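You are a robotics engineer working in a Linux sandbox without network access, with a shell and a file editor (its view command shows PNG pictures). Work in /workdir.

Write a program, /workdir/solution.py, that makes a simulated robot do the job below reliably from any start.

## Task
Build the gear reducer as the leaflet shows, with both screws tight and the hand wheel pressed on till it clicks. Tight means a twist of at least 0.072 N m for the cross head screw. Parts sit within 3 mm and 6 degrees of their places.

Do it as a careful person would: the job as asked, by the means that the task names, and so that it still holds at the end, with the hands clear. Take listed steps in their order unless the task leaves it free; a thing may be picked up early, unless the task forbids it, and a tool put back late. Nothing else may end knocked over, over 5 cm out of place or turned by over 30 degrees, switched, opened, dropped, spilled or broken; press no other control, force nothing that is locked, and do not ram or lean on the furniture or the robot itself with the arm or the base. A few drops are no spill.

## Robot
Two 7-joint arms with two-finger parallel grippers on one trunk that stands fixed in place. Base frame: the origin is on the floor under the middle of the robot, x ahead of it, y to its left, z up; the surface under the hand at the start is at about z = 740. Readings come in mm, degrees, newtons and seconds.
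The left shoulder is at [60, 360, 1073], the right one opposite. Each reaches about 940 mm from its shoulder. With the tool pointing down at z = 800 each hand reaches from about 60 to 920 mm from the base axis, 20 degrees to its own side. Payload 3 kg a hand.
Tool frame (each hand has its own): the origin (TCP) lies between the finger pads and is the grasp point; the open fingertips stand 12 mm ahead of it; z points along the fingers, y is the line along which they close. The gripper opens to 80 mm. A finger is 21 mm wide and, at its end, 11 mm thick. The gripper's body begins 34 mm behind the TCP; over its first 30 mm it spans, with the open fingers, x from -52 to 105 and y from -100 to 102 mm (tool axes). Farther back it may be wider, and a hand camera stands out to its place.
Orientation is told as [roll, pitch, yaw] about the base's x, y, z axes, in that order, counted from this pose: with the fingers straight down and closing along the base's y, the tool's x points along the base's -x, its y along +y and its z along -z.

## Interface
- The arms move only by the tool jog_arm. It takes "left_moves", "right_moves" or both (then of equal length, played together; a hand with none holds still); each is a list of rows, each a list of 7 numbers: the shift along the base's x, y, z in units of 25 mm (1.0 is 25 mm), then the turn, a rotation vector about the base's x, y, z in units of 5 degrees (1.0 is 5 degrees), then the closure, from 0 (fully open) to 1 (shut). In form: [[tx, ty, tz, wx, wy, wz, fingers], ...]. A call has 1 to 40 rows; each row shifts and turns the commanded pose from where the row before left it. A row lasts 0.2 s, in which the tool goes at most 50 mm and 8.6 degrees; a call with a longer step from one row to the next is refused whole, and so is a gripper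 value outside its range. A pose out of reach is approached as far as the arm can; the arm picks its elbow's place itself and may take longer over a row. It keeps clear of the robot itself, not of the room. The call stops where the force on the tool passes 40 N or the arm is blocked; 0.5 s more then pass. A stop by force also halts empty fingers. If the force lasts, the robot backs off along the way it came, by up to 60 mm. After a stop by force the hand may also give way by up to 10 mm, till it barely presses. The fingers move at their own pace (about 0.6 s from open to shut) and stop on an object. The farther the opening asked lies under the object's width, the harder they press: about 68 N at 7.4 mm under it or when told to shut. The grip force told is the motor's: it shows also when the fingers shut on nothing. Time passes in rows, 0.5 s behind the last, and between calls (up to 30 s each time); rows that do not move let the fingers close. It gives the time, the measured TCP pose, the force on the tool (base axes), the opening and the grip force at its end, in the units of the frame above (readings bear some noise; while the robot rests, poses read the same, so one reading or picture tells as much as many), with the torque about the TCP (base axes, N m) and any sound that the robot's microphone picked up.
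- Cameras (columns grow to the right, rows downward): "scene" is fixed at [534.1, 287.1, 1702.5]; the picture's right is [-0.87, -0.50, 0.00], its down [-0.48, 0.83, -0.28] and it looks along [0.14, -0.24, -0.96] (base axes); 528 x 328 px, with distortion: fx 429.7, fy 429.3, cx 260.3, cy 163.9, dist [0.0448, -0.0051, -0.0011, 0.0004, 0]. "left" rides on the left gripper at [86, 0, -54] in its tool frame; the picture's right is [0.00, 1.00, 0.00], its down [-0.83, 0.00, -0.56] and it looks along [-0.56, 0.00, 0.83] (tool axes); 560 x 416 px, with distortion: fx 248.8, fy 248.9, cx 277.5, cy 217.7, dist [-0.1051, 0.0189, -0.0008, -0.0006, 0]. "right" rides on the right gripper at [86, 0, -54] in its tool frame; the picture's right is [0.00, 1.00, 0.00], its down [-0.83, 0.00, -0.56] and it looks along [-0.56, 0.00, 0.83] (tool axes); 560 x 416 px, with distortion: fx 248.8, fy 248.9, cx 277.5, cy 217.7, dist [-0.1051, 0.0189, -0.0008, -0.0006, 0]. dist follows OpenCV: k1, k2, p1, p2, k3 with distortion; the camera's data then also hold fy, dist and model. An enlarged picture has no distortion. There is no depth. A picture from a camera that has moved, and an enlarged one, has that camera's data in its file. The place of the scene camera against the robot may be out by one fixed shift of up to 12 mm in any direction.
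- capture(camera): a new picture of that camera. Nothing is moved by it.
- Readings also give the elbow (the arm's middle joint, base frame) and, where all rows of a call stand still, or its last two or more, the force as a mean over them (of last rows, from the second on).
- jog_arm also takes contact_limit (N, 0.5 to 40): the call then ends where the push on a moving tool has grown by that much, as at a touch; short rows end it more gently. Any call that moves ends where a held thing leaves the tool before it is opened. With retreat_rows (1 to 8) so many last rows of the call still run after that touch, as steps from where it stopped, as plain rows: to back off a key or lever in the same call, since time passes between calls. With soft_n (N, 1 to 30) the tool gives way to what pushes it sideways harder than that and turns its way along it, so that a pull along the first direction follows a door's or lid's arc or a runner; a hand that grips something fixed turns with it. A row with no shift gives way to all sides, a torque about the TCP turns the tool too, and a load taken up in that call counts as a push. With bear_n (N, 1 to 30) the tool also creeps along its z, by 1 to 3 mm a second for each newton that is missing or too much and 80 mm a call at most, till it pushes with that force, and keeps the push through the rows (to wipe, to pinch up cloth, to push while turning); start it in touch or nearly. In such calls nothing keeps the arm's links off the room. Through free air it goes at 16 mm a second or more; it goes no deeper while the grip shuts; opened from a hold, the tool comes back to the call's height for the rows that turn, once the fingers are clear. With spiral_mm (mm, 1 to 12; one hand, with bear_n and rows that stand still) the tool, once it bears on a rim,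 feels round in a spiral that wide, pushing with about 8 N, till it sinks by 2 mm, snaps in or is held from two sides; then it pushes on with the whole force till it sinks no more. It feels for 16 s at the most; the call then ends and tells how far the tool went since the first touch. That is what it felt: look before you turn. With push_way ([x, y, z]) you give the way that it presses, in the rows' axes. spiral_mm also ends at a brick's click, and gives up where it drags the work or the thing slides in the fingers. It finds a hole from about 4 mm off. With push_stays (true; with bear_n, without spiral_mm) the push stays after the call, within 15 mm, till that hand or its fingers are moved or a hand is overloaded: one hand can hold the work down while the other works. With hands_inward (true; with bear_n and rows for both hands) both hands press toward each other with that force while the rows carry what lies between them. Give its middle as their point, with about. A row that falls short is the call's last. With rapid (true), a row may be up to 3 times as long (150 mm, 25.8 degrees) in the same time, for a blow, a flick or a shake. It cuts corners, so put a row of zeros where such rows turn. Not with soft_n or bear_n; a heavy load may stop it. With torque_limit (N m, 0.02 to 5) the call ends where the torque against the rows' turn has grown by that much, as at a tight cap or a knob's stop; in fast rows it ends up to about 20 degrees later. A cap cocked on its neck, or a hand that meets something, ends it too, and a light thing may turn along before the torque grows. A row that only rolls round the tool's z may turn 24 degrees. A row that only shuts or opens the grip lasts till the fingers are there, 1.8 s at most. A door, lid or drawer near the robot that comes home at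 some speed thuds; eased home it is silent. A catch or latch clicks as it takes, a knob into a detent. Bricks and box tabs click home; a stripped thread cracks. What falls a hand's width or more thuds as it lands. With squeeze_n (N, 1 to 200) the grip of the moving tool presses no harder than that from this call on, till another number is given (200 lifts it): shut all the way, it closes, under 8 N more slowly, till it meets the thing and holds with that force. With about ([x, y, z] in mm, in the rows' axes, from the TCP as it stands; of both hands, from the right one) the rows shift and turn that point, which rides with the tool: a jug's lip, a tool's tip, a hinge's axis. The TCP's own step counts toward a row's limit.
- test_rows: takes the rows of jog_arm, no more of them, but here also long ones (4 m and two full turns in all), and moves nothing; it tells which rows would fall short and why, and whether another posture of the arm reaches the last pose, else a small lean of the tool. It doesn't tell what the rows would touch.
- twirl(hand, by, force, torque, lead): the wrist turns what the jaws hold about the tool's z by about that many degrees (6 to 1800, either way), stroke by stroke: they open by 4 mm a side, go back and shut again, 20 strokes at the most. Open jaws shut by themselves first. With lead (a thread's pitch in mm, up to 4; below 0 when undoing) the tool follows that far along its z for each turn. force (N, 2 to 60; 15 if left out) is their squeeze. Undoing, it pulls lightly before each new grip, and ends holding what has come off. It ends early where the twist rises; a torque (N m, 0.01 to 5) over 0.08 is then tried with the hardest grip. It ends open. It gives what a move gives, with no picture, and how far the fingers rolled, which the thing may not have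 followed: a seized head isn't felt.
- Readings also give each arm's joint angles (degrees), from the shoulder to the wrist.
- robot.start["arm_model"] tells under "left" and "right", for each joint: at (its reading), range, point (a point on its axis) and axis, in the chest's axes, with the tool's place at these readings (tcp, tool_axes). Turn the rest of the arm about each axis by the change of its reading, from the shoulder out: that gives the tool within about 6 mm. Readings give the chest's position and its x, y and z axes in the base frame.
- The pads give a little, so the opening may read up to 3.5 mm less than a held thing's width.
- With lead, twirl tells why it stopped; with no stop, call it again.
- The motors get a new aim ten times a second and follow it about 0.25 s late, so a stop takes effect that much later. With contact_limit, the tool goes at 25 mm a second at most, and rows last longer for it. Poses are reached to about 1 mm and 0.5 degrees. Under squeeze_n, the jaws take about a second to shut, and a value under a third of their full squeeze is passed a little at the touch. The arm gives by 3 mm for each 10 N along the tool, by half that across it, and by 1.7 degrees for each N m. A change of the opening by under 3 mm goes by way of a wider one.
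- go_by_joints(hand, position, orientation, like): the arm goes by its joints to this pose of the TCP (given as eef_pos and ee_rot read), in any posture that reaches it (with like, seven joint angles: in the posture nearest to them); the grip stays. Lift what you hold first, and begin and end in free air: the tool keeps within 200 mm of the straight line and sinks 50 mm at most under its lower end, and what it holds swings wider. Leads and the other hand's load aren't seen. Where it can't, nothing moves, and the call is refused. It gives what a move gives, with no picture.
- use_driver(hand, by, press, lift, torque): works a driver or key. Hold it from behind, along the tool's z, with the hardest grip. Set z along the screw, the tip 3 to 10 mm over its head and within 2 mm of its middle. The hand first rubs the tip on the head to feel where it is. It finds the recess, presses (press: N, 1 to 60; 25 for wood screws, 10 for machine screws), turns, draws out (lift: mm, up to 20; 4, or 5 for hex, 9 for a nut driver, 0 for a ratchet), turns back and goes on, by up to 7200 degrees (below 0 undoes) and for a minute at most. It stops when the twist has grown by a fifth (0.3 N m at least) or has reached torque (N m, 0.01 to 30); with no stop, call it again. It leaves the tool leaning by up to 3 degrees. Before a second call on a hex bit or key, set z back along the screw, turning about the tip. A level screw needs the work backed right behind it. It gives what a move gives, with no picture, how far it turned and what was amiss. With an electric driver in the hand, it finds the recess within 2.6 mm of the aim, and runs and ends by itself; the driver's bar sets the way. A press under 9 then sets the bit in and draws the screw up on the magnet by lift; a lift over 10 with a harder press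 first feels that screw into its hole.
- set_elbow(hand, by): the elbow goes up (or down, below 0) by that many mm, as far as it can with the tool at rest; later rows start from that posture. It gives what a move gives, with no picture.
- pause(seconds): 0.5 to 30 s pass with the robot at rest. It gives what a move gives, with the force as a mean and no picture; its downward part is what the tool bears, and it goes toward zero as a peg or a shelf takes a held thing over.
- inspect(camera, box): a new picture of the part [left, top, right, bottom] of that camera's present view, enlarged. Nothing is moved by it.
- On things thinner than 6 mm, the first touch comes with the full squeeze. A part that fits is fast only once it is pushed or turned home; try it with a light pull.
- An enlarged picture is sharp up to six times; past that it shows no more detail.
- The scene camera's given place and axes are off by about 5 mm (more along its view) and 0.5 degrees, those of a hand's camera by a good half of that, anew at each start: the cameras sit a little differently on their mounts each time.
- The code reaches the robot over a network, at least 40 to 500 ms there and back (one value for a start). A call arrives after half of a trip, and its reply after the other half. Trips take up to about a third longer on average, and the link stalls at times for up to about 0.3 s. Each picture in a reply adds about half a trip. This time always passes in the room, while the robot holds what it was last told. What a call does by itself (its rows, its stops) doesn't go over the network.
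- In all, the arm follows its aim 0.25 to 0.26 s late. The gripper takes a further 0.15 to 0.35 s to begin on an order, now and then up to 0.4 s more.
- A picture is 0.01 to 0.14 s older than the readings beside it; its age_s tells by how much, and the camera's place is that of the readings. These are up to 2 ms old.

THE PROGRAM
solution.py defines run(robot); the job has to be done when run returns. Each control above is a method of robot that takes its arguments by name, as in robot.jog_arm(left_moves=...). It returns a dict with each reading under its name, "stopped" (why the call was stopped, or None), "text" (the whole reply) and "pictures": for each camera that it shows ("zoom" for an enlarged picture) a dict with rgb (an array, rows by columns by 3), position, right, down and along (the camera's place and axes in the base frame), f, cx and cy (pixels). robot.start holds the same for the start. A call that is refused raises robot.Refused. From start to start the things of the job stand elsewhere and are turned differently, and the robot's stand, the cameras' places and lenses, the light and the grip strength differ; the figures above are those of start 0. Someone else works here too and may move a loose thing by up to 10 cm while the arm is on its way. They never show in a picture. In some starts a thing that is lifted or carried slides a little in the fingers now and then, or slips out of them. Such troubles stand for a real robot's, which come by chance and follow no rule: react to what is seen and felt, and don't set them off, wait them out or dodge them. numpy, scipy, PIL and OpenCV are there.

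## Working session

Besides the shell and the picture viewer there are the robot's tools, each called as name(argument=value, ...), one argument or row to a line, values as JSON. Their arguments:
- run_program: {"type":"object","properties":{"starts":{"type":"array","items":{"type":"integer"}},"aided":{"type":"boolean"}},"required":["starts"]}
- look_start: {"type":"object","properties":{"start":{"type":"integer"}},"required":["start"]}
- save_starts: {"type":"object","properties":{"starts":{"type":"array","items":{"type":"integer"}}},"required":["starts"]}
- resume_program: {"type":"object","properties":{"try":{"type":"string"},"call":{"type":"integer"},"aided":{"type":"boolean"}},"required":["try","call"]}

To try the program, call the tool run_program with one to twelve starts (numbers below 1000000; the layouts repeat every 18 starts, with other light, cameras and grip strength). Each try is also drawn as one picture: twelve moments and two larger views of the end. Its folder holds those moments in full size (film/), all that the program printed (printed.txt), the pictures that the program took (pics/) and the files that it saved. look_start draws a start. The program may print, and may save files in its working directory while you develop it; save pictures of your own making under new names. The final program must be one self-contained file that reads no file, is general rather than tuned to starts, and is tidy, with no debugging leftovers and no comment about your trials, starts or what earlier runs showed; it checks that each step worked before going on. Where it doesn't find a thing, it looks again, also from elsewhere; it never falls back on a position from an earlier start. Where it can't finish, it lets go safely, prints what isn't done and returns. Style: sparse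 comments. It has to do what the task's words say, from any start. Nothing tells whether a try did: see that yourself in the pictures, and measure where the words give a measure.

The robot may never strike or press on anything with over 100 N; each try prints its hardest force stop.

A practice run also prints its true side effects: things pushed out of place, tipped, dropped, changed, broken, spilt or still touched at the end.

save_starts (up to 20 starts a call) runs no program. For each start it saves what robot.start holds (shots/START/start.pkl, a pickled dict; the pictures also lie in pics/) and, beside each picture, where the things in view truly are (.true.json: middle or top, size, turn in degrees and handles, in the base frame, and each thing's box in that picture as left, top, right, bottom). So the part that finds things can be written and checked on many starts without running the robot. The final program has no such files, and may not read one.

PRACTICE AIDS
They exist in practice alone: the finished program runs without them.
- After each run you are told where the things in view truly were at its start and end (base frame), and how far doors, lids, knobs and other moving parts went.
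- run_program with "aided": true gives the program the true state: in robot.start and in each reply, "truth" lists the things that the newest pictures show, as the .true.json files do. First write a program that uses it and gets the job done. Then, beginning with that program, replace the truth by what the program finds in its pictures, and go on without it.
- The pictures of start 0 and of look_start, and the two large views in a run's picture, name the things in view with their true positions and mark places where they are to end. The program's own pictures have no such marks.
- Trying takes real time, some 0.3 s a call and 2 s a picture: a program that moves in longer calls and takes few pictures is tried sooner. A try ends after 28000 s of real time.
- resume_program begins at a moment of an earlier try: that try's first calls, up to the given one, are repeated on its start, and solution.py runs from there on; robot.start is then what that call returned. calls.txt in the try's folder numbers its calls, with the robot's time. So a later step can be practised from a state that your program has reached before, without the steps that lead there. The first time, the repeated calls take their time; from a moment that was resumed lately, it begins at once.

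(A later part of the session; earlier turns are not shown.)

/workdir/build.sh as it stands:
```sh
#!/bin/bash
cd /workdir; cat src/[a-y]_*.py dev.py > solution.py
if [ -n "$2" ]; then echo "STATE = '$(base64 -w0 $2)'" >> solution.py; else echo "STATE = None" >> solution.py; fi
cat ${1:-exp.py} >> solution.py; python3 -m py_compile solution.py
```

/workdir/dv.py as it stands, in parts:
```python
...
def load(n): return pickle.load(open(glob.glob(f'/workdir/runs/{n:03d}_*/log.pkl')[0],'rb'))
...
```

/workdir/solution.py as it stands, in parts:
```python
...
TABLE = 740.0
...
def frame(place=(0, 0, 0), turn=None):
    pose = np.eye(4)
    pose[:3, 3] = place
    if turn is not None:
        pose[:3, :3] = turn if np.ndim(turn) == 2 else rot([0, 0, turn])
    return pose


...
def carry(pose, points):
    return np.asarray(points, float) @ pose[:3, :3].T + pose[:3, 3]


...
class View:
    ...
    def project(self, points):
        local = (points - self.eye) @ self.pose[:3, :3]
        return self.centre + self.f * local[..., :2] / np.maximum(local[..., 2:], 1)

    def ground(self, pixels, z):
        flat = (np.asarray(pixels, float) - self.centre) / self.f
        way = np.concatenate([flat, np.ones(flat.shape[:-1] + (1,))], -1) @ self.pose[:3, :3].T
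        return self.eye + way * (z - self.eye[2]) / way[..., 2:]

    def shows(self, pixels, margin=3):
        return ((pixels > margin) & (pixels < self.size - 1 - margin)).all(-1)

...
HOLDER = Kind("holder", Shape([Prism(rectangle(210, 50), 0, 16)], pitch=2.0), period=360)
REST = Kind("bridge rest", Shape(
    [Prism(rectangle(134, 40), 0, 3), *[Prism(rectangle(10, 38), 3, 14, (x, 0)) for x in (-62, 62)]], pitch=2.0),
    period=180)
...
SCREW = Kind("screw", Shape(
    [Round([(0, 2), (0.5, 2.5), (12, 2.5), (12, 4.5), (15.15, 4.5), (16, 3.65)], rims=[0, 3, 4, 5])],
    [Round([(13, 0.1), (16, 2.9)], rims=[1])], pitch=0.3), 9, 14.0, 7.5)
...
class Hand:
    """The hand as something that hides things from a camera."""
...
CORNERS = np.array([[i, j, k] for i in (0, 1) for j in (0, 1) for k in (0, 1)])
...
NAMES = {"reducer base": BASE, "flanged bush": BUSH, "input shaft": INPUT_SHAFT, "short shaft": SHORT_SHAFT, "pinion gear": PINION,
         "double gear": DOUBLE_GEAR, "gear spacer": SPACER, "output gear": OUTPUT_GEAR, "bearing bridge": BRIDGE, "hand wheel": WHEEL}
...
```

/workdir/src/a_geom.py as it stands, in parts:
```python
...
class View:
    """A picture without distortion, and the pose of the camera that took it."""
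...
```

run_program(
  starts=[110,111,112,113,114,115,116,117,118,120,122,124],
  aided=true,
)

```text
start 110: the program ran to its end; ended at 25 s after 16 calls; force stops 0; side effects: none; picture: runs/024_start110/film.png
truly, at the start (base frame, mm): reducer base middle [653.0, 52.0, 769.0], turned -69.0 degrees; flanged bush middle [867.0, 102.0, 748.0], turned -91.0 degrees; input shaft middle [781.0, 325.0, 783.0], turned -89.0 degrees; flanged bush middle [855.0, 218.0, 748.0], turned -123.0 degrees; short shaft middle [782.0, 282.0, 774.0], turned -89.0 degrees; flanged bush middle [602.0, 365.0, 748.0], turned -69.0 degrees; short shaft middle [782.0, 239.0, 774.0], turned -89.0 degrees; pinion gear middle [662.0, 241.0, 757.0], turned -84.0 degrees; double gear middle [612.0, 305.0, 757.0], turned -88.0 degrees; gear spacer middle [656.0, -151.0, 747.0], turned -77.0 degrees; output gear middle [589.0, -187.0, 751.0], turned -95.0 degrees; bearing bridge middle [848.0, -44.0, 758.0], turned -93.0 degrees; cross head screw middle [782.0, 196.0, 757.0], turned -89.0 degrees; cross head screw middle [783.0, 153.0, 757.0], turned -89.0 degrees; hand wheel middle [708.0, -164.0, 749.0], turned -55.0 degrees; cross screwdriver middle [835.0, -319.0, 755.0], turned 11.0 degrees
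truly, at the end (base frame, mm): reducer base middle [653.0, 52.0, 769.0], turned -69.0 degrees; flanged bush middle [867.0, 102.0, 748.0], turned -91.0 degrees; input shaft middle [781.0, 325.0, 783.0], turned -89.0 degrees; flanged bush middle [855.0, 218.0, 748.0], turned -123.0 degrees; short shaft middle [782.0, 282.0, 774.0], turned -89.0 degrees; flanged bush middle [602.0, 365.0, 748.0], turned -69.0 degrees; short shaft middle [782.0, 239.0, 774.0], turned -89.0 degrees; pinion gear middle [662.0, 241.0, 757.0], turned -84.0 degrees; double gear middle [612.0, 305.0, 757.0], turned -88.0 degrees; gear spacer middle [656.0, -151.0, 747.0], turned -77.0 degrees; output gear middle [589.0, -187.0, 751.0], turned -95.0 degrees; bearing bridge middle [848.0, -44.0, 758.0], turned -93.0 degrees; cross head screw middle [782.0, 196.0, 757.0], turned -89.0 degrees; cross head screw middle [783.0, 153.0, 757.0], turned -89.0 degrees; hand wheel middle [708.0, -164.0, 749.0], turned -55.0 degrees; cross screwdriver middle [835.0, -319.0, 755.0], turned 11.0 degrees
left True [ 0.19 -1.34 -0.8  -0.03  0.09  0.07]
right True [ 3.02 -1.3  -1.12  0.11 -0.24  0.04]

start 111: the program ran to its end; ended at 21 s after 16 calls; force stops 0; side effects: none; picture: runs/024_start111/film.png
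truly, at the start (base frame, mm): reducer base middle [697.0, 61.0, 769.0], turned -88.0 degrees; flanged bush middle [744.0, 208.0, 748.0], turned -100.0 degrees; input shaft middle [822.0, 394.0, 783.0], turned -94.0 degrees; flanged bush middle [727.0, 254.0, 748.0], turned -101.0 degrees; short shaft middle [819.0, 351.0, 774.0], turned -94.0 degrees; flanged bush middle [731.0, 341.0, 748.0], turned -54.0 degrees; short shaft middle [816.0, 308.0, 774.0], turned -94.0 degrees; pinion gear middle [597.0, 223.0, 757.0], turned -115.0 degrees; double gear middle [646.0, 295.0, 757.0], turned -100.0 degrees; gear spacer middle [761.0, -152.0, 747.0], turned -106.0 degrees; output gear middle [593.0, -151.0, 751.0], turned -112.0 degrees; bearing bridge middle [819.0, 42.0, 758.0], turned -85.0 degrees; cross head screw middle [813.0, 265.0, 757.0], turned -94.0 degrees; cross head screw middle [809.0, 222.0, 757.0], turned -94.0 degrees; hand wheel middle [681.0, -194.0, 749.0], turned -76.0 degrees; cross screwdriver middle [672.0, -347.0, 755.0], turned -23.0 degrees
truly, at the end (base frame, mm): reducer base middle [697.0, 61.0, 769.0], turned -88.0 degrees; flanged bush middle [744.0, 208.0, 748.0], turned -100.0 degrees; input shaft middle [822.0, 394.0, 783.0], turned -94.0 degrees; flanged bush middle [727.0, 254.0, 748.0], turned -101.0 degrees; short shaft middle [819.0, 351.0, 774.0], turned -94.0 degrees; flanged bush middle [731.0, 341.0, 748.0], turned -54.0 degrees; short shaft middle [816.0, 308.0, 774.0], turned -94.0 degrees; pinion gear middle [597.0, 223.0, 757.0], turned -115.0 degrees; double gear middle [646.0, 295.0, 757.0], turned -100.0 degrees; gear spacer middle [761.0, -152.0, 747.0], turned -106.0 degrees; output gear middle [593.0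, -151.0, 751.0], turned -112.0 degrees; bearing bridge middle [819.0, 42.0, 758.0], turned -85.0 degrees; cross head screw middle [813.0, 265.0, 757.0], turned -94.0 degrees; cross head screw middle [809.0, 222.0, 757.0], turned -94.0 degrees; hand wheel middle [681.0, -194.0, 749.0], turned -76.0 degrees; cross screwdriver middle [672.0, -347.0, 755.0], turned -23.0 degrees
left True [ 1.73 -1.38 -0.82 -0.18 -0.32 -0.06]
right True [ 1.46  1.72 -0.92  0.03  0.05 -0.28]

start 112: the program ran to its end; ended at 20 s after 16 calls; force stops 0; side effects: none; picture: runs/024_start112/film.png
truly, at the start (base frame, mm): reducer base middle [706.0, 31.0, 769.0], turned -87.0 degrees; flanged bush middle [702.0, 178.0, 748.0], turned -97.0 degrees; input shaft middle [798.0, 402.0, 783.0], turned -80.0 degrees; flanged bush middle [701.0, 269.0, 748.0], turned -64.0 degrees; short shaft middle [806.0, 359.0, 774.0], turned -80.0 degrees; flanged bush middle [732.0, 332.0, 748.0], turned -88.0 degrees; short shaft middle [813.0, 317.0, 774.0], turned -80.0 degrees; pinion gear middle [564.0, 116.0, 757.0], turned -88.0 degrees; double gear middle [579.0, 207.0, 757.0], turned -97.0 degrees; gear spacer middle [759.0, -101.0, 747.0], turned -118.0 degrees; output gear middle [587.0, -153.0, 751.0], turned -90.0 degrees; bearing bridge middle [808.0, 67.0, 758.0], turned -95.0 degrees; cross head screw middle [821.0, 275.0, 757.0], turned -80.0 degrees; hand wheel middle [832.0, -105.0, 749.0], turned -95.0 degrees; cross screwdriver middle [698.0, -334.0, 755.0], turned -27.0 degrees; bridge rest middle [808.0, 67.0, 747.0], turned -95.0 degrees
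truly, at the end (base frame, mm): reducer base middle [706.0, 31.0, 769.0], turned -87.0 degrees; flanged bush middle [702.0, 178.0, 748.0], turned -97.0 degrees; input shaft middle [798.0, 402.0, 783.0], turned -80.0 degrees; flanged bush middle [701.0, 269.0, 748.0], turned -64.0 degrees; short shaft middle [806.0, 359.0, 774.0], turned -80.0 degrees; flanged bush middle [732.0, 332.0, 748.0], turned -88.0 degrees; short shaft middle [813.0, 317.0, 774.0], turned -80.0 degrees; pinion gear middle [564.0, 116.0, 757.0], turned -88.0 degrees; double gear middle [579.0, 207.0, 757.0], turned -97.0 degrees; gear spacer middle [759.0, -101.0, 747.0], turned -118.0 degrees; output gear middle [587.0, -153.0, 751.0], turned -90.0 degrees; bearing bridge middle [808.0, 67.0, 758.0], turned -95.0 degrees; cross head screw middle [821.0, 275.0, 757.0], turned -80.0 degrees; cross head screw middle [828.0, 232.0, 757.0], turned -80.0 degrees; hand wheel middle [832.0, -105.0, 749.0], turned -95.0 degrees; cross screwdriver middle [698.0, -334.0, 755.0], turned -27.0 degrees
left True [ 0.5   7.07 -1.69  0.11 -0.21  0.03]
right True [ 3.97 -2.77 -5.43  0.33 -0.17 -0.34]

start 113: the program ran to its end; ended at 24 s after 16 calls; force stops 0; side effects: none; picture: runs/024_start113/film.png
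truly, at the start (base frame, mm): reducer base middle [658.0, 81.0, 769.0], turned -61.0 degrees; flanged bush middle [686.0, 244.0, 748.0], turned -112.0 degrees; input shaft middle [845.0, 404.0, 783.0], turned -94.0 degrees; flanged bush middle [758.0, 240.0, 748.0], turned -75.0 degrees; short shaft middle [842.0, 361.0, 774.0], turned -94.0 degrees; flanged bush middle [721.0, 341.0, 748.0], turned -81.0 degrees; short shaft middle [839.0, 318.0, 774.0], turned -94.0 degrees; pinion gear middle [580.0, 215.0, 757.0], turned -67.0 degrees; double gear middle [629.0, 314.0, 757.0], turned -78.0 degrees; gear spacer middle [679.0, -83.0, 747.0], turned -99.0 degrees; output gear middle [669.0, -207.0, 751.0], turned -89.0 degrees; bearing bridge middle [805.0, 81.0, 758.0], turned -98.0 degrees; hand wheel middle [733.0, -139.0, 749.0], turned -127.0 degrees; cross screwdriver middle [683.0, -337.0, 755.0], turned -29.0 degrees; bridge rest middle [805.0, 81.0, 747.0], turned -98.0 degrees
truly, at the end (base frame, mm): reducer base middle [658.0, 81.0, 769.0], turned -61.0 degrees; flanged bush middle [686.0, 244.0, 748.0], turned -112.0 degrees; input shaft middle [845.0, 404.0, 783.0], turned -94.0 degrees; flanged bush middle [758.0, 240.0, 748.0], turned -75.0 degrees; short shaft middle [842.0, 361.0, 774.0], turned -94.0 degrees; flanged bush middle [721.0, 341.0, 748.0], turned -81.0 degrees; short shaft middle [839.0, 318.0, 774.0], turned -94.0 degrees; pinion gear middle [580.0, 215.0, 757.0], turned -67.0 degrees; double gear middle [629.0, 314.0, 757.0], turned -78.0 degrees; gear spacer middle [679.0, -83.0, 747.0], turned -99.0 degrees; output gear middle [669.0, -207.0, 751.0], turned -89.0 degrees; bearing bridge middle [805.0, 81.0, 758.0], turned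 -98.0 degrees; cross head screw middle [836.0, 275.0, 757.0], turned -94.0 degrees; cross head screw middle [833.0, 232.0, 757.0], turned -94.0 degrees; hand wheel middle [733.0, -139.0, 749.0], turned -127.0 degrees; cross screwdriver middle [683.0, -337.0, 755.0], turned -29.0 degrees
left True [-2.25  0.06  6.46 -0.33  0.06  0.19]
right True [-2.11 -0.07  0.35 -0.16  0.02  0.02]

start 114: the program ran to its end; ended at 18 s after 16 calls; force stops 0; side effects: none; picture: runs/024_start114/film.png
truly, at the start (base frame, mm): reducer base middle [644.0, 17.0, 769.0], turned -96.0 degrees; flanged bush middle [668.0, 169.0, 748.0], turned -85.0 degrees; input shaft middle [894.0, 383.0, 783.0], turned -113.0 degrees; flanged bush middle [760.0, 220.0, 748.0], turned -118.0 degrees; short shaft middle [877.0, 343.0, 774.0], turned -113.0 degrees; flanged bush middle [696.0, 245.0, 748.0], turned -104.0 degrees; short shaft middle [860.0, 304.0, 774.0], turned -113.0 degrees; pinion gear middle [586.0, 194.0, 757.0], turned -81.0 degrees; double gear middle [651.0, 312.0, 757.0], turned -99.0 degrees; gear spacer middle [582.0, -147.0, 747.0], turned -81.0 degrees; output gear middle [665.0, -251.0, 751.0], turned -107.0 degrees; bearing bridge middle [778.0, -12.0, 758.0], turned -123.0 degrees; cross head screw middle [844.0, 264.0, 757.0], turned -113.0 degrees; cross head screw middle [827.0, 224.0, 757.0], turned -113.0 degrees; hand wheel middle [733.0, -132.0, 749.0], turned -74.0 degrees; cross screwdriver middle [823.0, -224.0, 755.0], turned -7.0 degrees
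truly, at the end (base frame, mm): reducer base middle [644.0, 17.0, 769.0], turned -96.0 degrees; flanged bush middle [668.0, 169.0, 748.0], turned -85.0 degrees; input shaft middle [894.0, 383.0, 783.0], turned -113.0 degrees; flanged bush middle [760.0, 220.0, 748.0], turned -118.0 degrees; short shaft middle [877.0, 343.0, 774.0], turned -113.0 degrees; flanged bush middle [696.0, 245.0, 748.0], turned -104.0 degrees; short shaft middle [860.0, 304.0, 774.0], turned -113.0 degrees; pinion gear middle [586.0, 194.0, 757.0], turned -81.0 degrees; double gear middle [651.0, 312.0, 757.0], turned -99.0 degrees; gear spacer middle [582.0, -147.0, 747.0], turned -81.0 degrees; output gear middle [665.0, -251.0, 751.0], turned -107.0 degrees; bearing bridge middle [778.0, -12.0, 758.0], turned -123.0 degrees; cross head screw middle [844.0, 264.0, 757.0], turned -113.0 degrees; cross head screw middle [827.0, 224.0, 757.0], turned -113.0 degrees; hand wheel middle [733.0, -132.0, 749.0], turned -74.0 degrees; cross screwdriver middle [823.0, -224.0, 755.0], turned -7.0 degrees
left True [-2.81 -0.48  4.92  0.15 -0.1  -0.18]
right True [-1.51  1.27  1.6  -0.09 -0.12 -0.18]

start 115: the program ran to its end; ended at 25 s after 16 calls; force stops 0; side effects: none; picture: runs/024_start115/film.png
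truly, at the start (base frame, mm): reducer base middle [721.0, 31.0, 769.0], turned -109.0 degrees; flanged bush middle [726.0, 218.0, 748.0], turned -80.0 degrees; input shaft middle [826.0, 393.0, 783.0], turned -72.0 degrees; flanged bush middle [590.0, 159.0, 748.0], turned -106.0 degrees; short shaft middle [839.0, 352.0, 774.0], turned -72.0 degrees; flanged bush middle [687.0, 323.0, 748.0], turned -108.0 degrees; short shaft middle [852.0, 311.0, 774.0], turned -72.0 degrees; pinion gear middle [648.0, 191.0, 757.0], turned -104.0 degrees; double gear middle [607.0, 313.0, 757.0], turned -70.0 degrees; gear spacer middle [588.0, -108.0, 747.0], turned -110.0 degrees; output gear middle [645.0, -217.0, 751.0], turned -109.0 degrees; bearing bridge middle [866.0, 62.0, 758.0], turned -85.0 degrees; hand wheel middle [617.0, -27.0, 749.0], turned -126.0 degrees; cross screwdriver middle [887.0, -181.0, 755.0], turned -2.0 degrees; bridge rest middle [866.0, 62.0, 747.0], turned -85.0 degrees
truly, at the end (base frame, mm): reducer base middle [721.0, 31.0, 769.0], turned -109.0 degrees; flanged bush middle [726.0, 218.0, 748.0], turned -80.0 degrees; input shaft middle [826.0, 393.0, 783.0], turned -72.0 degrees; flanged bush middle [590.0, 159.0, 748.0], turned -106.0 degrees; short shaft middle [839.0, 352.0, 774.0], turned -72.0 degrees; flanged bush middle [687.0, 323.0, 748.0], turned -108.0 degrees; short shaft middle [852.0, 311.0, 774.0], turned -72.0 degrees; pinion gear middle [648.0, 191.0, 757.0], turned -104.0 degrees; double gear middle [607.0, 313.0, 757.0], turned -70.0 degrees; gear spacer middle [588.0, -108.0, 747.0], turned -110.0 degrees; output gear middle [645.0, -217.0, 751.0], turned -109.0 degrees; bearing bridge middle [866.0, 62.0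, 758.0], turned -85.0 degrees; cross head screw middle [865.0, 270.0, 757.0], turned -72.0 degrees; cross head screw middle [878.0, 229.0, 757.0], turned -72.0 degrees; hand wheel middle [617.0, -27.0, 749.0], turned -126.0 degrees; bridge rest middle [866.0, 62.0, 747.0], turned -85.0 degrees
left True [ 2.93 -0.48 -2.64  0.06 -0.21  0.06]
right True [-0.95  1.23 -0.17  0.14  0.01 -0.33]

start 116: the program ran to its end; ended at 19 s after 16 calls; force stops 0; side effects: none; picture: runs/024_start116/film.png
truly, at the start (base frame, mm): reducer base middle [645.0, 55.0, 769.0], turned -92.0 degrees; flanged bush middle [857.0, 81.0, 748.0], turned -121.0 degrees; input shaft middle [824.0, 347.0, 783.0], turned -96.0 degrees; flanged bush middle [658.0, 258.0, 748.0], turned -96.0 degrees; short shaft middle [820.0, 304.0, 774.0], turned -96.0 degrees; flanged bush middle [716.0, 269.0, 748.0], turned -108.0 degrees; short shaft middle [815.0, 261.0, 774.0], turned -96.0 degrees; pinion gear middle [598.0, 242.0, 757.0], turned -69.0 degrees; double gear middle [595.0, 327.0, 757.0], turned -105.0 degrees; gear spacer middle [594.0, -121.0, 747.0], turned -124.0 degrees; output gear middle [679.0, -186.0, 751.0], turned -75.0 degrees; bearing bridge middle [780.0, -27.0, 758.0], turned -69.0 degrees; hand wheel middle [810.0, -163.0, 749.0], turned -101.0 degrees; bridge rest middle [780.0, -27.0, 747.0], turned -69.0 degrees; cross screwdriver middle [678.0, -351.0, 755.0], turned 13.0 degrees
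truly, at the end (base frame, mm): reducer base middle [645.0, 55.0, 769.0], turned -92.0 degrees; flanged bush middle [857.0, 81.0, 748.0], turned -121.0 degrees; input shaft middle [824.0, 347.0, 783.0], turned -96.0 degrees; flanged bush middle [658.0, 258.0, 748.0], turned -96.0 degrees; short shaft middle [820.0, 304.0, 774.0], turned -96.0 degrees; flanged bush middle [716.0, 269.0, 748.0], turned -108.0 degrees; short shaft middle [815.0, 261.0, 774.0], turned -96.0 degrees; pinion gear middle [598.0, 242.0, 757.0], turned -69.0 degrees; double gear middle [595.0, 327.0, 757.0], turned -105.0 degrees; gear spacer middle [594.0, -121.0, 747.0], turned -124.0 degrees; output gear middle [679.0, -186.0, 751.0], turned -75.0 degrees; bearing bridge middle [780.0, -27.0, 758.0], turned -69.0 degrees; cross head screw middle [811.0, 218.0, 757.0], turned -96.0 degrees; cross head screw middle [807.0, 175.0, 757.0], turned -96.0 degrees; hand wheel middle [810.0, -163.0, 749.0], turned -101.0 degrees; cross screwdriver middle [678.0, -351.0, 755.0], turned 13.0 degrees
left True [ 2.31 -0.04  1.16  0.2  -0.28 -0.04]
right True [ 0.7  -3.45 -1.03 -0.02 -0.06  0.01]

start 117: the program ran to its end; ended at 25 s after 16 calls; force stops 0; side effects: none; picture: runs/024_start117/film.png
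truly, at the start (base frame, mm): reducer base middle [638.0, 48.0, 769.0], turned -127.0 degrees; flanged bush middle [730.0, 192.0, 748.0], turned -106.0 degrees; input shaft middle [791.0, 336.0, 783.0], turned -87.0 degrees; flanged bush middle [860.0, 227.0, 748.0], turned -115.0 degrees; short shaft middle [793.0, 293.0, 774.0], turned -87.0 degrees; flanged bush middle [674.0, 356.0, 748.0], turned -88.0 degrees; short shaft middle [795.0, 250.0, 774.0], turned -87.0 degrees; pinion gear middle [605.0, 190.0, 757.0], turned -107.0 degrees; double gear middle [640.0, 285.0, 757.0], turned -97.0 degrees; gear spacer middle [684.0, -145.0, 747.0], turned -81.0 degrees; output gear middle [578.0, -91.0, 751.0], turned -91.0 degrees; bearing bridge middle [791.0, 23.0, 758.0], turned -67.0 degrees; cross head screw middle [796.0, 207.0, 757.0], turned -87.0 degrees; cross head screw middle [798.0, 164.0, 757.0], turned -87.0 degrees; hand wheel middle [772.0, -119.0, 749.0], turned -61.0 degrees; shaft holder middle [795.0, 251.0, 748.0], turned -87.0 degrees
truly, at the end (base frame, mm): reducer base middle [638.0, 48.0, 769.0], turned -127.0 degrees; flanged bush middle [730.0, 192.0, 748.0], turned -106.0 degrees; input shaft middle [791.0, 336.0, 783.0], turned -87.0 degrees; flanged bush middle [860.0, 227.0, 748.0], turned -115.0 degrees; short shaft middle [793.0, 293.0, 774.0], turned -87.0 degrees; flanged bush middle [674.0, 356.0, 748.0], turned -88.0 degrees; short shaft middle [795.0, 250.0, 774.0], turned -87.0 degrees; pinion gear middle [605.0, 190.0, 757.0], turned -107.0 degrees; double gear middle [640.0, 285.0, 757.0], turned -97.0 degrees; gear spacer middle [684.0, -145.0, 747.0], turned -81.0 degrees; output gear middle [578.0, -91.0, 751.0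], turned -91.0 degrees; bearing bridge middle [791.0, 23.0, 758.0], turned -67.0 degrees; cross head screw middle [796.0, 207.0, 757.0], turned -87.0 degrees; cross head screw middle [798.0, 164.0, 757.0], turned -87.0 degrees; hand wheel middle [772.0, -119.0, 749.0], turned -61.0 degrees; cross screwdriver middle [762.0, -318.0, 755.0], turned -34.0 degrees
left True [ 0.64  1.89 -2.15 -0.14  0.12 -0.03]
right True [-2.83  1.79  1.19 -0.19  0.27 -0.02]

start 118: the program ran to its end; ended at 21 s after 16 calls; force stops 0; side effects: none; picture: runs/024_start118/film.png
truly, at the start (base frame, mm): reducer base middle [698.0, 18.0, 769.0], turned -111.0 degrees; flanged bush middle [824.0, 125.0, 748.0], turned -92.0 degrees; input shaft middle [870.0, 346.0, 783.0], turned -103.0 degrees; flanged bush middle [716.0, 178.0, 748.0], turned -112.0 degrees; short shaft middle [860.0, 305.0, 774.0], turned -103.0 degrees; flanged bush middle [669.0, 283.0, 748.0], turned -97.0 degrees; short shaft middle [851.0, 263.0, 774.0], turned -103.0 degrees; pinion gear middle [622.0, 165.0, 757.0], turned -58.0 degrees; double gear middle [633.0, 355.0, 757.0], turned -66.0 degrees; gear spacer middle [569.0, -91.0, 747.0], turned -109.0 degrees; output gear middle [585.0, -204.0, 751.0], turned -94.0 degrees; bearing bridge middle [849.0, -22.0, 758.0], turned -65.0 degrees; hand wheel middle [774.0, -147.0, 749.0], turned -54.0 degrees; shaft holder middle [851.0, 264.0, 748.0], turned -103.0 degrees; cross screwdriver middle [791.0, -323.0, 755.0], turned -25.0 degrees
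truly, at the end (base frame, mm): reducer base middle [698.0, 18.0, 769.0], turned -111.0 degrees; flanged bush middle [824.0, 125.0, 748.0], turned -92.0 degrees; input shaft middle [870.0, 346.0, 783.0], turned -103.0 degrees; flanged bush middle [716.0, 178.0, 748.0], turned -112.0 degrees; short shaft middle [860.0, 305.0, 774.0], turned -103.0 degrees; flanged bush middle [669.0, 283.0, 748.0], turned -97.0 degrees; short shaft middle [851.0, 263.0, 774.0], turned -103.0 degrees; pinion gear middle [622.0, 165.0, 757.0], turned -58.0 degrees; double gear middle [633.0, 355.0, 757.0], turned -66.0 degrees; gear spacer middle [569.0, -91.0, 747.0], turned -109.0 degrees; output gear middle [585.0, -204.0, 751.0], turned -94.0 degrees; bearing bridge middle [849.0, -22.0, 758.0], turned -65.0 degrees; cross head screw middle [841.0, 221.0, 757.0], turned -103.0 degrees; cross head screw middle [831.0, 179.0, 757.0], turned -103.0 degrees; hand wheel middle [774.0, -147.0, 749.0], turned -54.0 degrees; cross screwdriver middle [791.0, -323.0, 755.0], turned -25.0 degrees
left True [-0.43  0.82 -0.89 -0.11 -0.05  0.24]
right True [-2.85 -1.17 -0.87  0.28 -0.15 -0.58]

start 120: the program ran to its end; ended at 19 s after 16 calls; force stops 0; side effects: none; picture: runs/024_start120/film.png
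truly, at the start (base frame, mm): reducer base middle [687.0, 42.0, 769.0], turned -96.0 degrees; flanged bush middle [768.0, 176.0, 748.0], turned -77.0 degrees; input shaft middle [890.0, 390.0, 783.0], turned -123.0 degrees; flanged bush middle [829.0, 149.0, 748.0], turned -102.0 degrees; short shaft middle [867.0, 354.0, 774.0], turned -123.0 degrees; flanged bush middle [726.0, 230.0, 748.0], turned -124.0 degrees; short shaft middle [843.0, 318.0, 774.0], turned -123.0 degrees; pinion gear middle [609.0, 234.0, 757.0], turned -111.0 degrees; double gear middle [635.0, 327.0, 757.0], turned -90.0 degrees; gear spacer middle [650.0, -150.0, 747.0], turned -58.0 degrees; output gear middle [657.0, -244.0, 751.0], turned -78.0 degrees; bearing bridge middle [839.0, -5.0, 758.0], turned -87.0 degrees; hand wheel middle [733.0, -136.0, 749.0], turned -67.0 degrees; cross screwdriver middle [818.0, -202.0, 755.0], turned -2.0 degrees
truly, at the end (base frame, mm): reducer base middle [687.0, 42.0, 769.0], turned -96.0 degrees; flanged bush middle [768.0, 176.0, 748.0], turned -77.0 degrees; input shaft middle [890.0, 390.0, 783.0], turned -123.0 degrees; flanged bush middle [829.0, 149.0, 748.0], turned -102.0 degrees; short shaft middle [867.0, 354.0, 774.0], turned -123.0 degrees; flanged bush middle [726.0, 230.0, 748.0], turned -124.0 degrees; short shaft middle [843.0, 318.0, 774.0], turned -123.0 degrees; pinion gear middle [609.0, 234.0, 757.0], turned -111.0 degrees; double gear middle [635.0, 327.0, 757.0], turned -90.0 degrees; gear spacer middle [650.0, -150.0, 747.0], turned -58.0 degrees; output gear middle [657.0, -244.0, 751.0], turned -78.0 degrees; bearing bridge middle [839.0, -5.0, 758.0], turned -87.0 degrees; cross head screw middle [820.0,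 281.0, 757.0], turned -123.0 degrees; cross head screw middle [797.0, 245.0, 757.0], turned -123.0 degrees; hand wheel middle [733.0, -136.0, 749.0], turned -67.0 degrees; cross screwdriver middle [818.0, -202.0, 755.0], turned -2.0 degrees
left True [ 2.41  0.22 -1.97  0.38 -0.32 -0.1 ]
right True [-1.33  0.9   0.21 -0.36 -0.24 -0.29]

start 122: the program ran to its end; ended at 21 s after 16 calls; force stops 0; side effects: none; picture: runs/024_start122/film.png
truly, at the start (base frame, mm): reducer base middle [688.0, 63.0, 769.0], turned -57.0 degrees; flanged bush middle [702.0, 224.0, 748.0], turned -93.0 degrees; input shaft middle [896.0, 336.0, 783.0], turned -119.0 degrees; flanged bush middle [712.0, 269.0, 748.0], turned -92.0 degrees; short shaft middle [875.0, 299.0, 774.0], turned -119.0 degrees; flanged bush middle [682.0, 369.0, 748.0], turned -61.0 degrees; short shaft middle [854.0, 262.0, 774.0], turned -119.0 degrees; pinion gear middle [575.0, 174.0, 757.0], turned -65.0 degrees; double gear middle [602.0, 301.0, 757.0], turned -73.0 degrees; gear spacer middle [694.0, -96.0, 747.0], turned -119.0 degrees; output gear middle [626.0, -216.0, 751.0], turned -59.0 degrees; bearing bridge middle [852.0, 17.0, 758.0], turned -102.0 degrees; hand wheel middle [705.0, -141.0, 749.0], turned -94.0 degrees; cross screwdriver middle [798.0, -316.0, 755.0], turned 14.0 degrees
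truly, at the end (base frame, mm): reducer base middle [688.0, 63.0, 769.0], turned -57.0 degrees; flanged bush middle [702.0, 224.0, 748.0], turned -93.0 degrees; input shaft middle [896.0, 336.0, 783.0], turned -119.0 degrees; flanged bush middle [712.0, 269.0, 748.0], turned -92.0 degrees; short shaft middle [875.0, 299.0, 774.0], turned -119.0 degrees; flanged bush middle [682.0, 369.0, 748.0], turned -61.0 degrees; short shaft middle [854.0, 262.0, 774.0], turned -119.0 degrees; pinion gear middle [575.0, 174.0, 757.0], turned -65.0 degrees; double gear middle [602.0, 301.0, 757.0], turned -73.0 degrees; gear spacer middle [694.0, -96.0, 747.0], turned -119.0 degrees; output gear middle [626.0, -216.0, 751.0], turned -59.0 degrees; bearing bridge middle [852.0, 17.0, 758.0], turned -102.0 degrees; cross head screw middle [832.0, 224.0, 757.0], turned -119.0 degrees; cross head screw middle [811.0, 187.0, 757.0], turned -119.0 degrees; hand wheel middle [705.0, -141.0, 749.0], turned -94.0 degrees; cross screwdriver middle [798.0, -316.0, 755.0], turned 14.0 degrees
left True [-1.15 -1.93 -0.78  0.12 -0.29  0.14]
right True [-1.74 -0.26  0.43 -0.09  0.22 -0.2 ]

start 124: the program ran to its end; ended at 25 s after 16 calls; force stops 0; side effects: none; picture: runs/024_start124/film.png
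truly, at the start (base frame, mm): reducer base middle [710.0, 43.0, 769.0], turned -80.0 degrees; flanged bush middle [618.0, 138.0, 748.0], turned -127.0 degrees; input shaft middle [792.0, 375.0, 783.0], turned -69.0 degrees; flanged bush middle [692.0, 306.0, 748.0], turned -107.0 degrees; short shaft middle [808.0, 335.0, 774.0], turned -69.0 degrees; flanged bush middle [716.0, 235.0, 748.0], turned -56.0 degrees; short shaft middle [824.0, 295.0, 774.0], turned -69.0 degrees; pinion gear middle [567.0, 222.0, 757.0], turned -94.0 degrees; double gear middle [626.0, 306.0, 757.0], turned -121.0 degrees; gear spacer middle [784.0, 9.0, 747.0], turned -102.0 degrees; output gear middle [589.0, -119.0, 751.0], turned -121.0 degrees; bearing bridge middle [866.0, -2.0, 758.0], turned -107.0 degrees; hand wheel middle [721.0, -195.0, 749.0], turned -104.0 degrees; cross screwdriver middle [665.0, -330.0, 755.0], turned 16.0 degrees; shaft holder middle [823.0, 296.0, 748.0], turned -69.0 degrees
truly, at the end (base frame, mm): reducer base middle [710.0, 43.0, 769.0], turned -80.0 degrees; flanged bush middle [618.0, 138.0, 748.0], turned -127.0 degrees; input shaft middle [792.0, 375.0, 783.0], turned -69.0 degrees; flanged bush middle [692.0, 306.0, 748.0], turned -107.0 degrees; short shaft middle [808.0, 335.0, 774.0], turned -69.0 degrees; flanged bush middle [716.0, 235.0, 748.0], turned -56.0 degrees; short shaft middle [824.0, 295.0, 774.0], turned -69.0 degrees; pinion gear middle [567.0, 222.0, 757.0], turned -94.0 degrees; double gear middle [626.0, 306.0, 757.0], turned -121.0 degrees; gear spacer middle [784.0, 9.0, 747.0], turned -102.0 degrees; output gear middle [589.0, -119.0, 751.0], turned -121.0 degrees; bearing bridge middle [866.0, -2.0, 758.0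], turned -107.0 degrees; cross head screw middle [839.0, 255.0, 757.0], turned -69.0 degrees; cross head screw middle [855.0, 215.0, 757.0], turned -69.0 degrees; hand wheel middle [721.0, -195.0, 749.0], turned -104.0 degrees; cross screwdriver middle [665.0, -330.0, 755.0], turned 16.0 degrees
left True [-1.09 -0.21  2.46 -0.01 -0.23  0.07]
right True [ 1.76  1.53 -0.5   0.07 -0.11  0.06]
```

```bash
cd /workdir && cat > sv.py <<'E'
import pickle,glob,numpy as np,cv2,sys
sys.path.insert(0,'/workdir')
np.set_printoptions(precision=2,suppress=True,linewidth=180)
def mkview(M,d):
    return M.View(dict(f=d['f'],cx=d['centre'][0],cy=d['centre'][1],rgb=d['rgb']),d['pose'])
def surveys():
    for f in sorted(glob.glob('/workdir/runs/024_*/survey.pkl')):
        d=pickle.load(open(f,'rb')); t={}
        for x in d['truth']: t[(x['name'],round(x['centre'][0]),round(x['centre'][1]))]=x
        d['truth']=list(t.values()); yield int(f.split('start')[1].split('/')[0]),d
def grid(ims,n):
    h=max(i.shape[0] for i in ims); w=max(i.shape[1] for i in ims)
    g=np.zeros(((len(ims)+n-1)//n*h,n*w,3),np.uint8)
    for k,i in enumerate(ims):
        r,c=divmod(k,n); g[r*h:r*h+i.shape[0],c*w:c*w+i.shape[1]]=i
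    return g
def save(f,im): cv2.imwrite('/workdir/pics/'+f,np.ascontiguousarray(im[:,:,::-1]))
E
python3 - <<'E'
from sv import *
S=dict(surveys())
save('s.png',grid([S[s]['views'][k]['rgb'] for s in (110,115,120) for k in (1,0,3)],3))
E
```

```text
(no output)
```

View /workdir/pics/s.png

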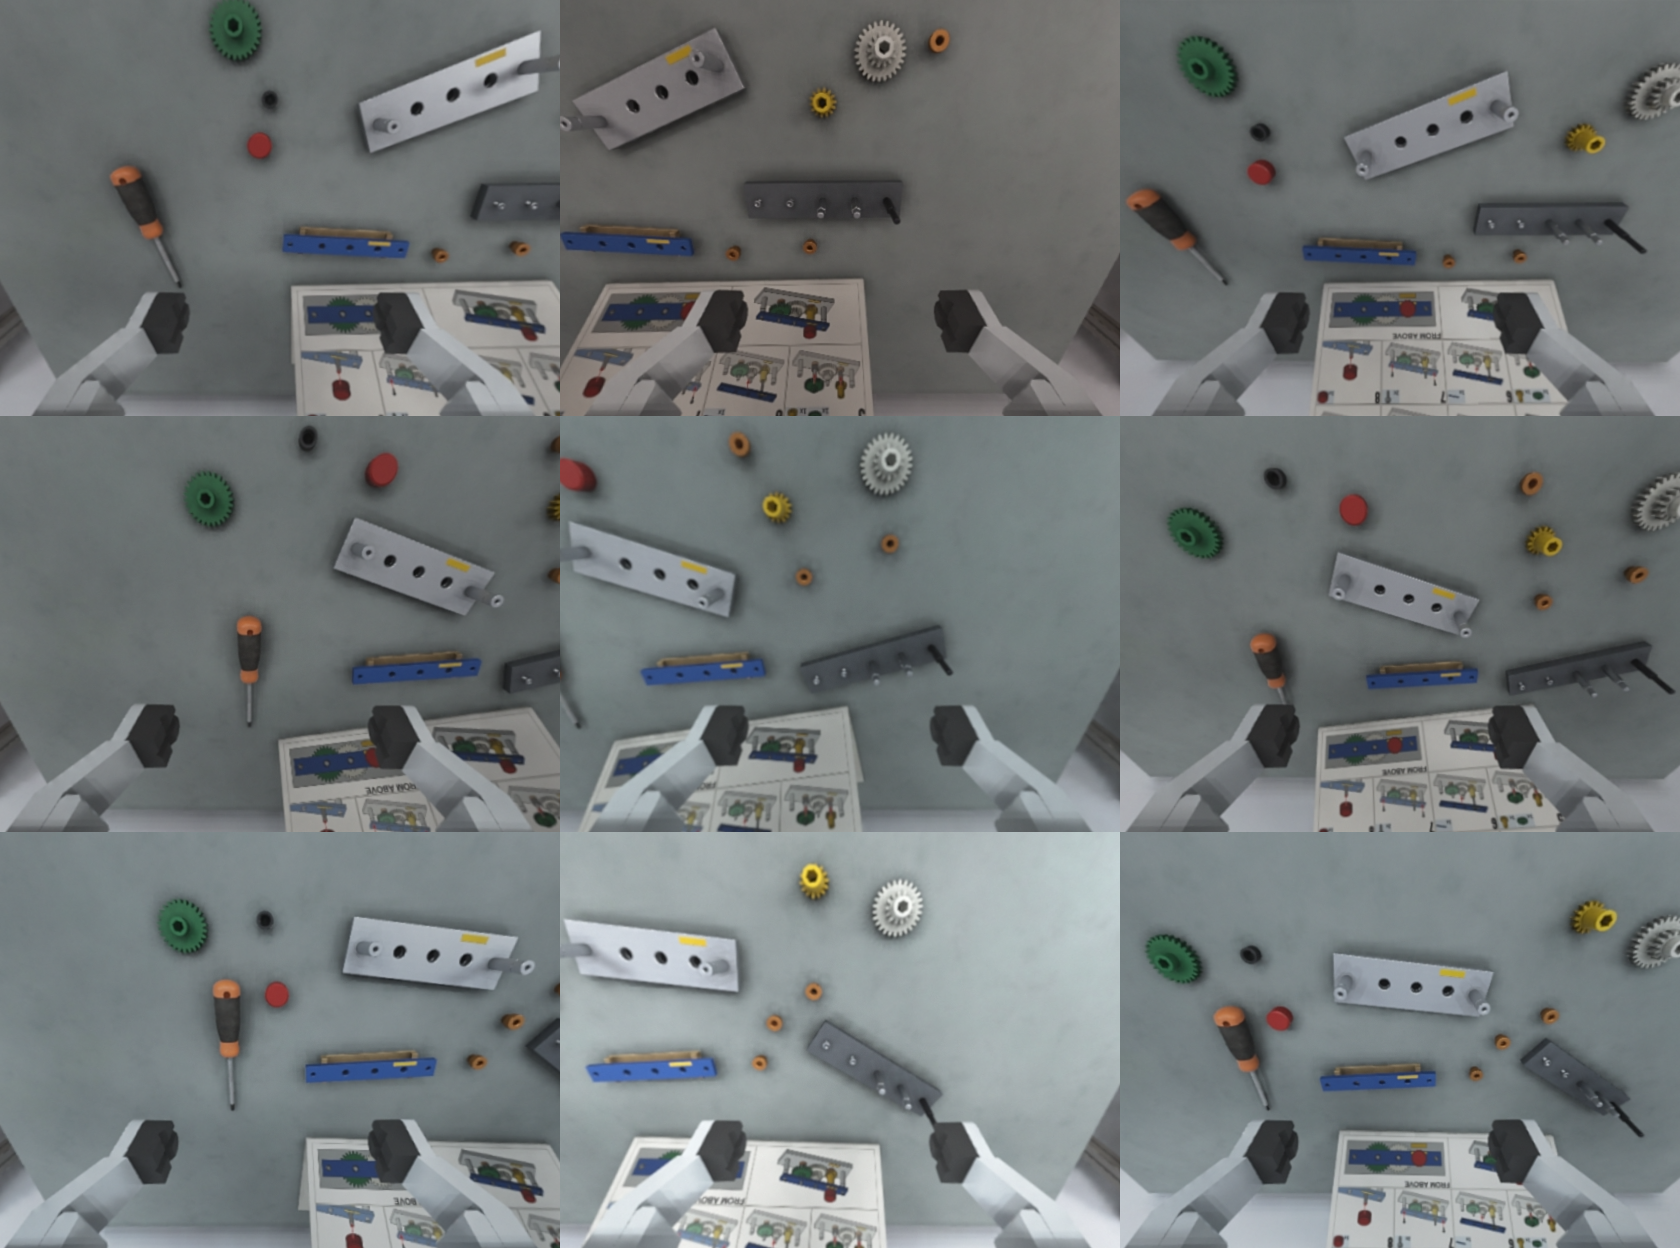

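```bash
cd /workdir && cat > src/e_find.py <<'E'


# ---------------------------------------------------------------- finding things

WORK_AREA = np.array([[540.0, -480.0], [1100.0, 560.0]])


def silhouette(view, points, grow=0):
    mask = np.zeros(view.rgb.shape[:2], np.uint8)
    hull = cv2.convexHull(np.rint(view.project(points)).astype(np.int32))
    cv2.fillConvexPoly(mask, hull, 1)
    return ndimage.maximum_filter(mask, 2 * grow + 1) > 0


class Overview:
    """A wide picture of the table, with each pixel's colour told against the bare table's."""

    def __init__(self, view, tool, opening):
        self.view = view
        pixels = np.stack(np.meshgrid(*map(np.arange, view.size)), -1)
        self.places = view.ground(pixels, TABLE)[..., :2]
        self.valid = ((self.places > WORK_AREA[0]) & (self.places < WORK_AREA[1])).all(-1) & view.shows(pixels)
        for box in Hand(opening).boxes:
            self.valid &= ~silhouette(view, carry(tool, box[CORNERS, [0, 1, 2]]), 4)
        tone = np.log(view.tone)
        u, v = np.moveaxis(2 * pixels / view.size - 1, -1, 0)
        terms = np.stack([u ** i * v ** j for i in range(5) for j in range(5 - i)], -1)
        table = np.median(tone[self.valid], 0)
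        for count, limit in ((3, 0.25), (15, 0.15), (15, 0.1), (15, 0.07), (15, 0.07)):
            bare = self.valid & (np.abs(tone - table).max(-1) < limit)
            table = terms @ np.linalg.lstsq(terms[bare][::7], tone[bare][::7], rcond=0.02)[0]
        self.colour = (tone - table) @ np.array([[1, 1, 1], [3, -3, 0], [0, -3, 3]]).T / 3
E
./build.sh && cat > t11.py <<'E'
from sv import *
import solution as M
from solution import *
N={**NAMES,'shaft holder':HOLDER,'bridge rest':REST,'cross head screw':SCREW}
st={}; ims=[]
for s,d in surveys():
    for k,vd in enumerate(d['views']):
        v=mkview(M,vd); o=Overview(v,vd['tool'],vd['opening'])
        if s in (110,115,120) and k in (0,3):
            im=np.clip(128+o.colour*[150,300,300],0,255).astype('u1'); im[~o.valid]//=2; ims.append(im)
        for t in d['truth']:
            if t['name'] in N:
                K=N[t['name']]; P=frame([*t['centre'][:2],t['foot_top_z'][0]],t['yaw'])
                pts=carry(P,K.cloud)
                if not v.shows(v.project(pts)).all(): continue
                m=silhouette(v,pts)
                if not o.valid[m].all(): continue
                m2=ndimage.binary_erosion(m)
                if m2.sum()<4: continue
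                st.setdefault(t['name'],[]).append(np.percentile(o.colour[m2],[25,50,75],axis=0))
for n,a in st.items():
    a=np.array(a); print(f'{n:18s}',len(a),'med',np.median(a[:,1],0),'q25',np.median(a[:,0],0),'q75',np.median(a[:,2],0),'min',a[:,1].min(0),'max',a[:,1].max(0))
save('s.png',grid(ims,3))
E
python3 t11.py
```

```text
flanged bush       156 med [-0.27  0.33 -0.32] q25 [-0.46  0.27 -0.35] q75 [-0.2   0.35 -0.24] min [-0.45  0.26 -0.37] max [-0.14  0.35 -0.24]
input shaft        39 med [-0.77  0.02  0.02] q25 [-0.93  0.01  0.01] q75 [-0.54  0.03  0.03] min [-0.94  0.    0.01] max [-0.57  0.03  0.04]
short shaft        91 med [-0.41  0.01  0.03] q25 [-0.53  0.01  0.02] q75 [-0.25  0.02  0.04] min [-0.53  0.    0.02] max [-0.28  0.02  0.04]
pinion gear        42 med [-0.33  0.18 -0.71] q25 [-0.48  0.17 -0.82] q75 [-0.16  0.2  -0.54] min [-0.46  0.15 -0.88] max [-0.23  0.2  -0.63]
double gear        38 med [ 0.09  0.04 -0.02] q25 [-0.08  0.03 -0.03] q75 [ 0.2   0.04 -0.02] min [-0.05  0.03 -0.03] max [ 0.14  0.04 -0.02]
cross head screw   112 med [-0.1   0.02  0.03] q25 [-0.22  0.02  0.03] q75 [-0.01  0.02  0.04] min [-0.32  0.01  0.02] max [0.02 0.03 0.04]
shaft holder       39 med [-0.38  0.01  0.04] q25 [-0.46  0.    0.03] q75 [-0.32  0.01  0.04] min [-0.42  0.    0.03] max [-0.35  0.02  0.04]
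gear spacer        46 med [-0.81  0.02  0.01] q25 [-0.99  0.01  0.  ] q75 [-0.66  0.03  0.01] min [-0.93  0.01 -0.  ] max [-0.72  0.04  0.03]
bearing bridge     51 med [-0.32 -0.22  0.41] q25 [-0.35 -0.25  0.33] q75 [-0.3  -0.15  0.43] min [-0.4  -0.26  0.37] max [-0.28 -0.17  0.43]
hand wheel         49 med [-0.44  0.75 -0.02] q25 [-0.49  0.61 -0.02] q75 [-0.41  0.83 -0.01] min [-0.48  0.69 -0.03] max [-0.35  0.86 -0.01]
reducer base       34 med [0.17 0.02 0.03] q25 [0.08 0.02 0.03] q75 [0.2  0.03 0.03] min [0.14 0.02 0.02] max [0.27 0.03 0.04]
output gear        33 med [-0.48 -0.38 -0.25] q25 [-0.59 -0.4  -0.26] q75 [-0.43 -0.31 -0.22] min [-0.54 -0.43 -0.28] max [-0.42 -0.33 -0.23]
bridge rest        50 med [-0.31 -0.14  0.32] q25 [-0.36 -0.24 -0.12] q75 [-0.27  0.12  0.42] min [-0.38 -0.19  0.24] max [-0.27 -0.06  0.38]
```

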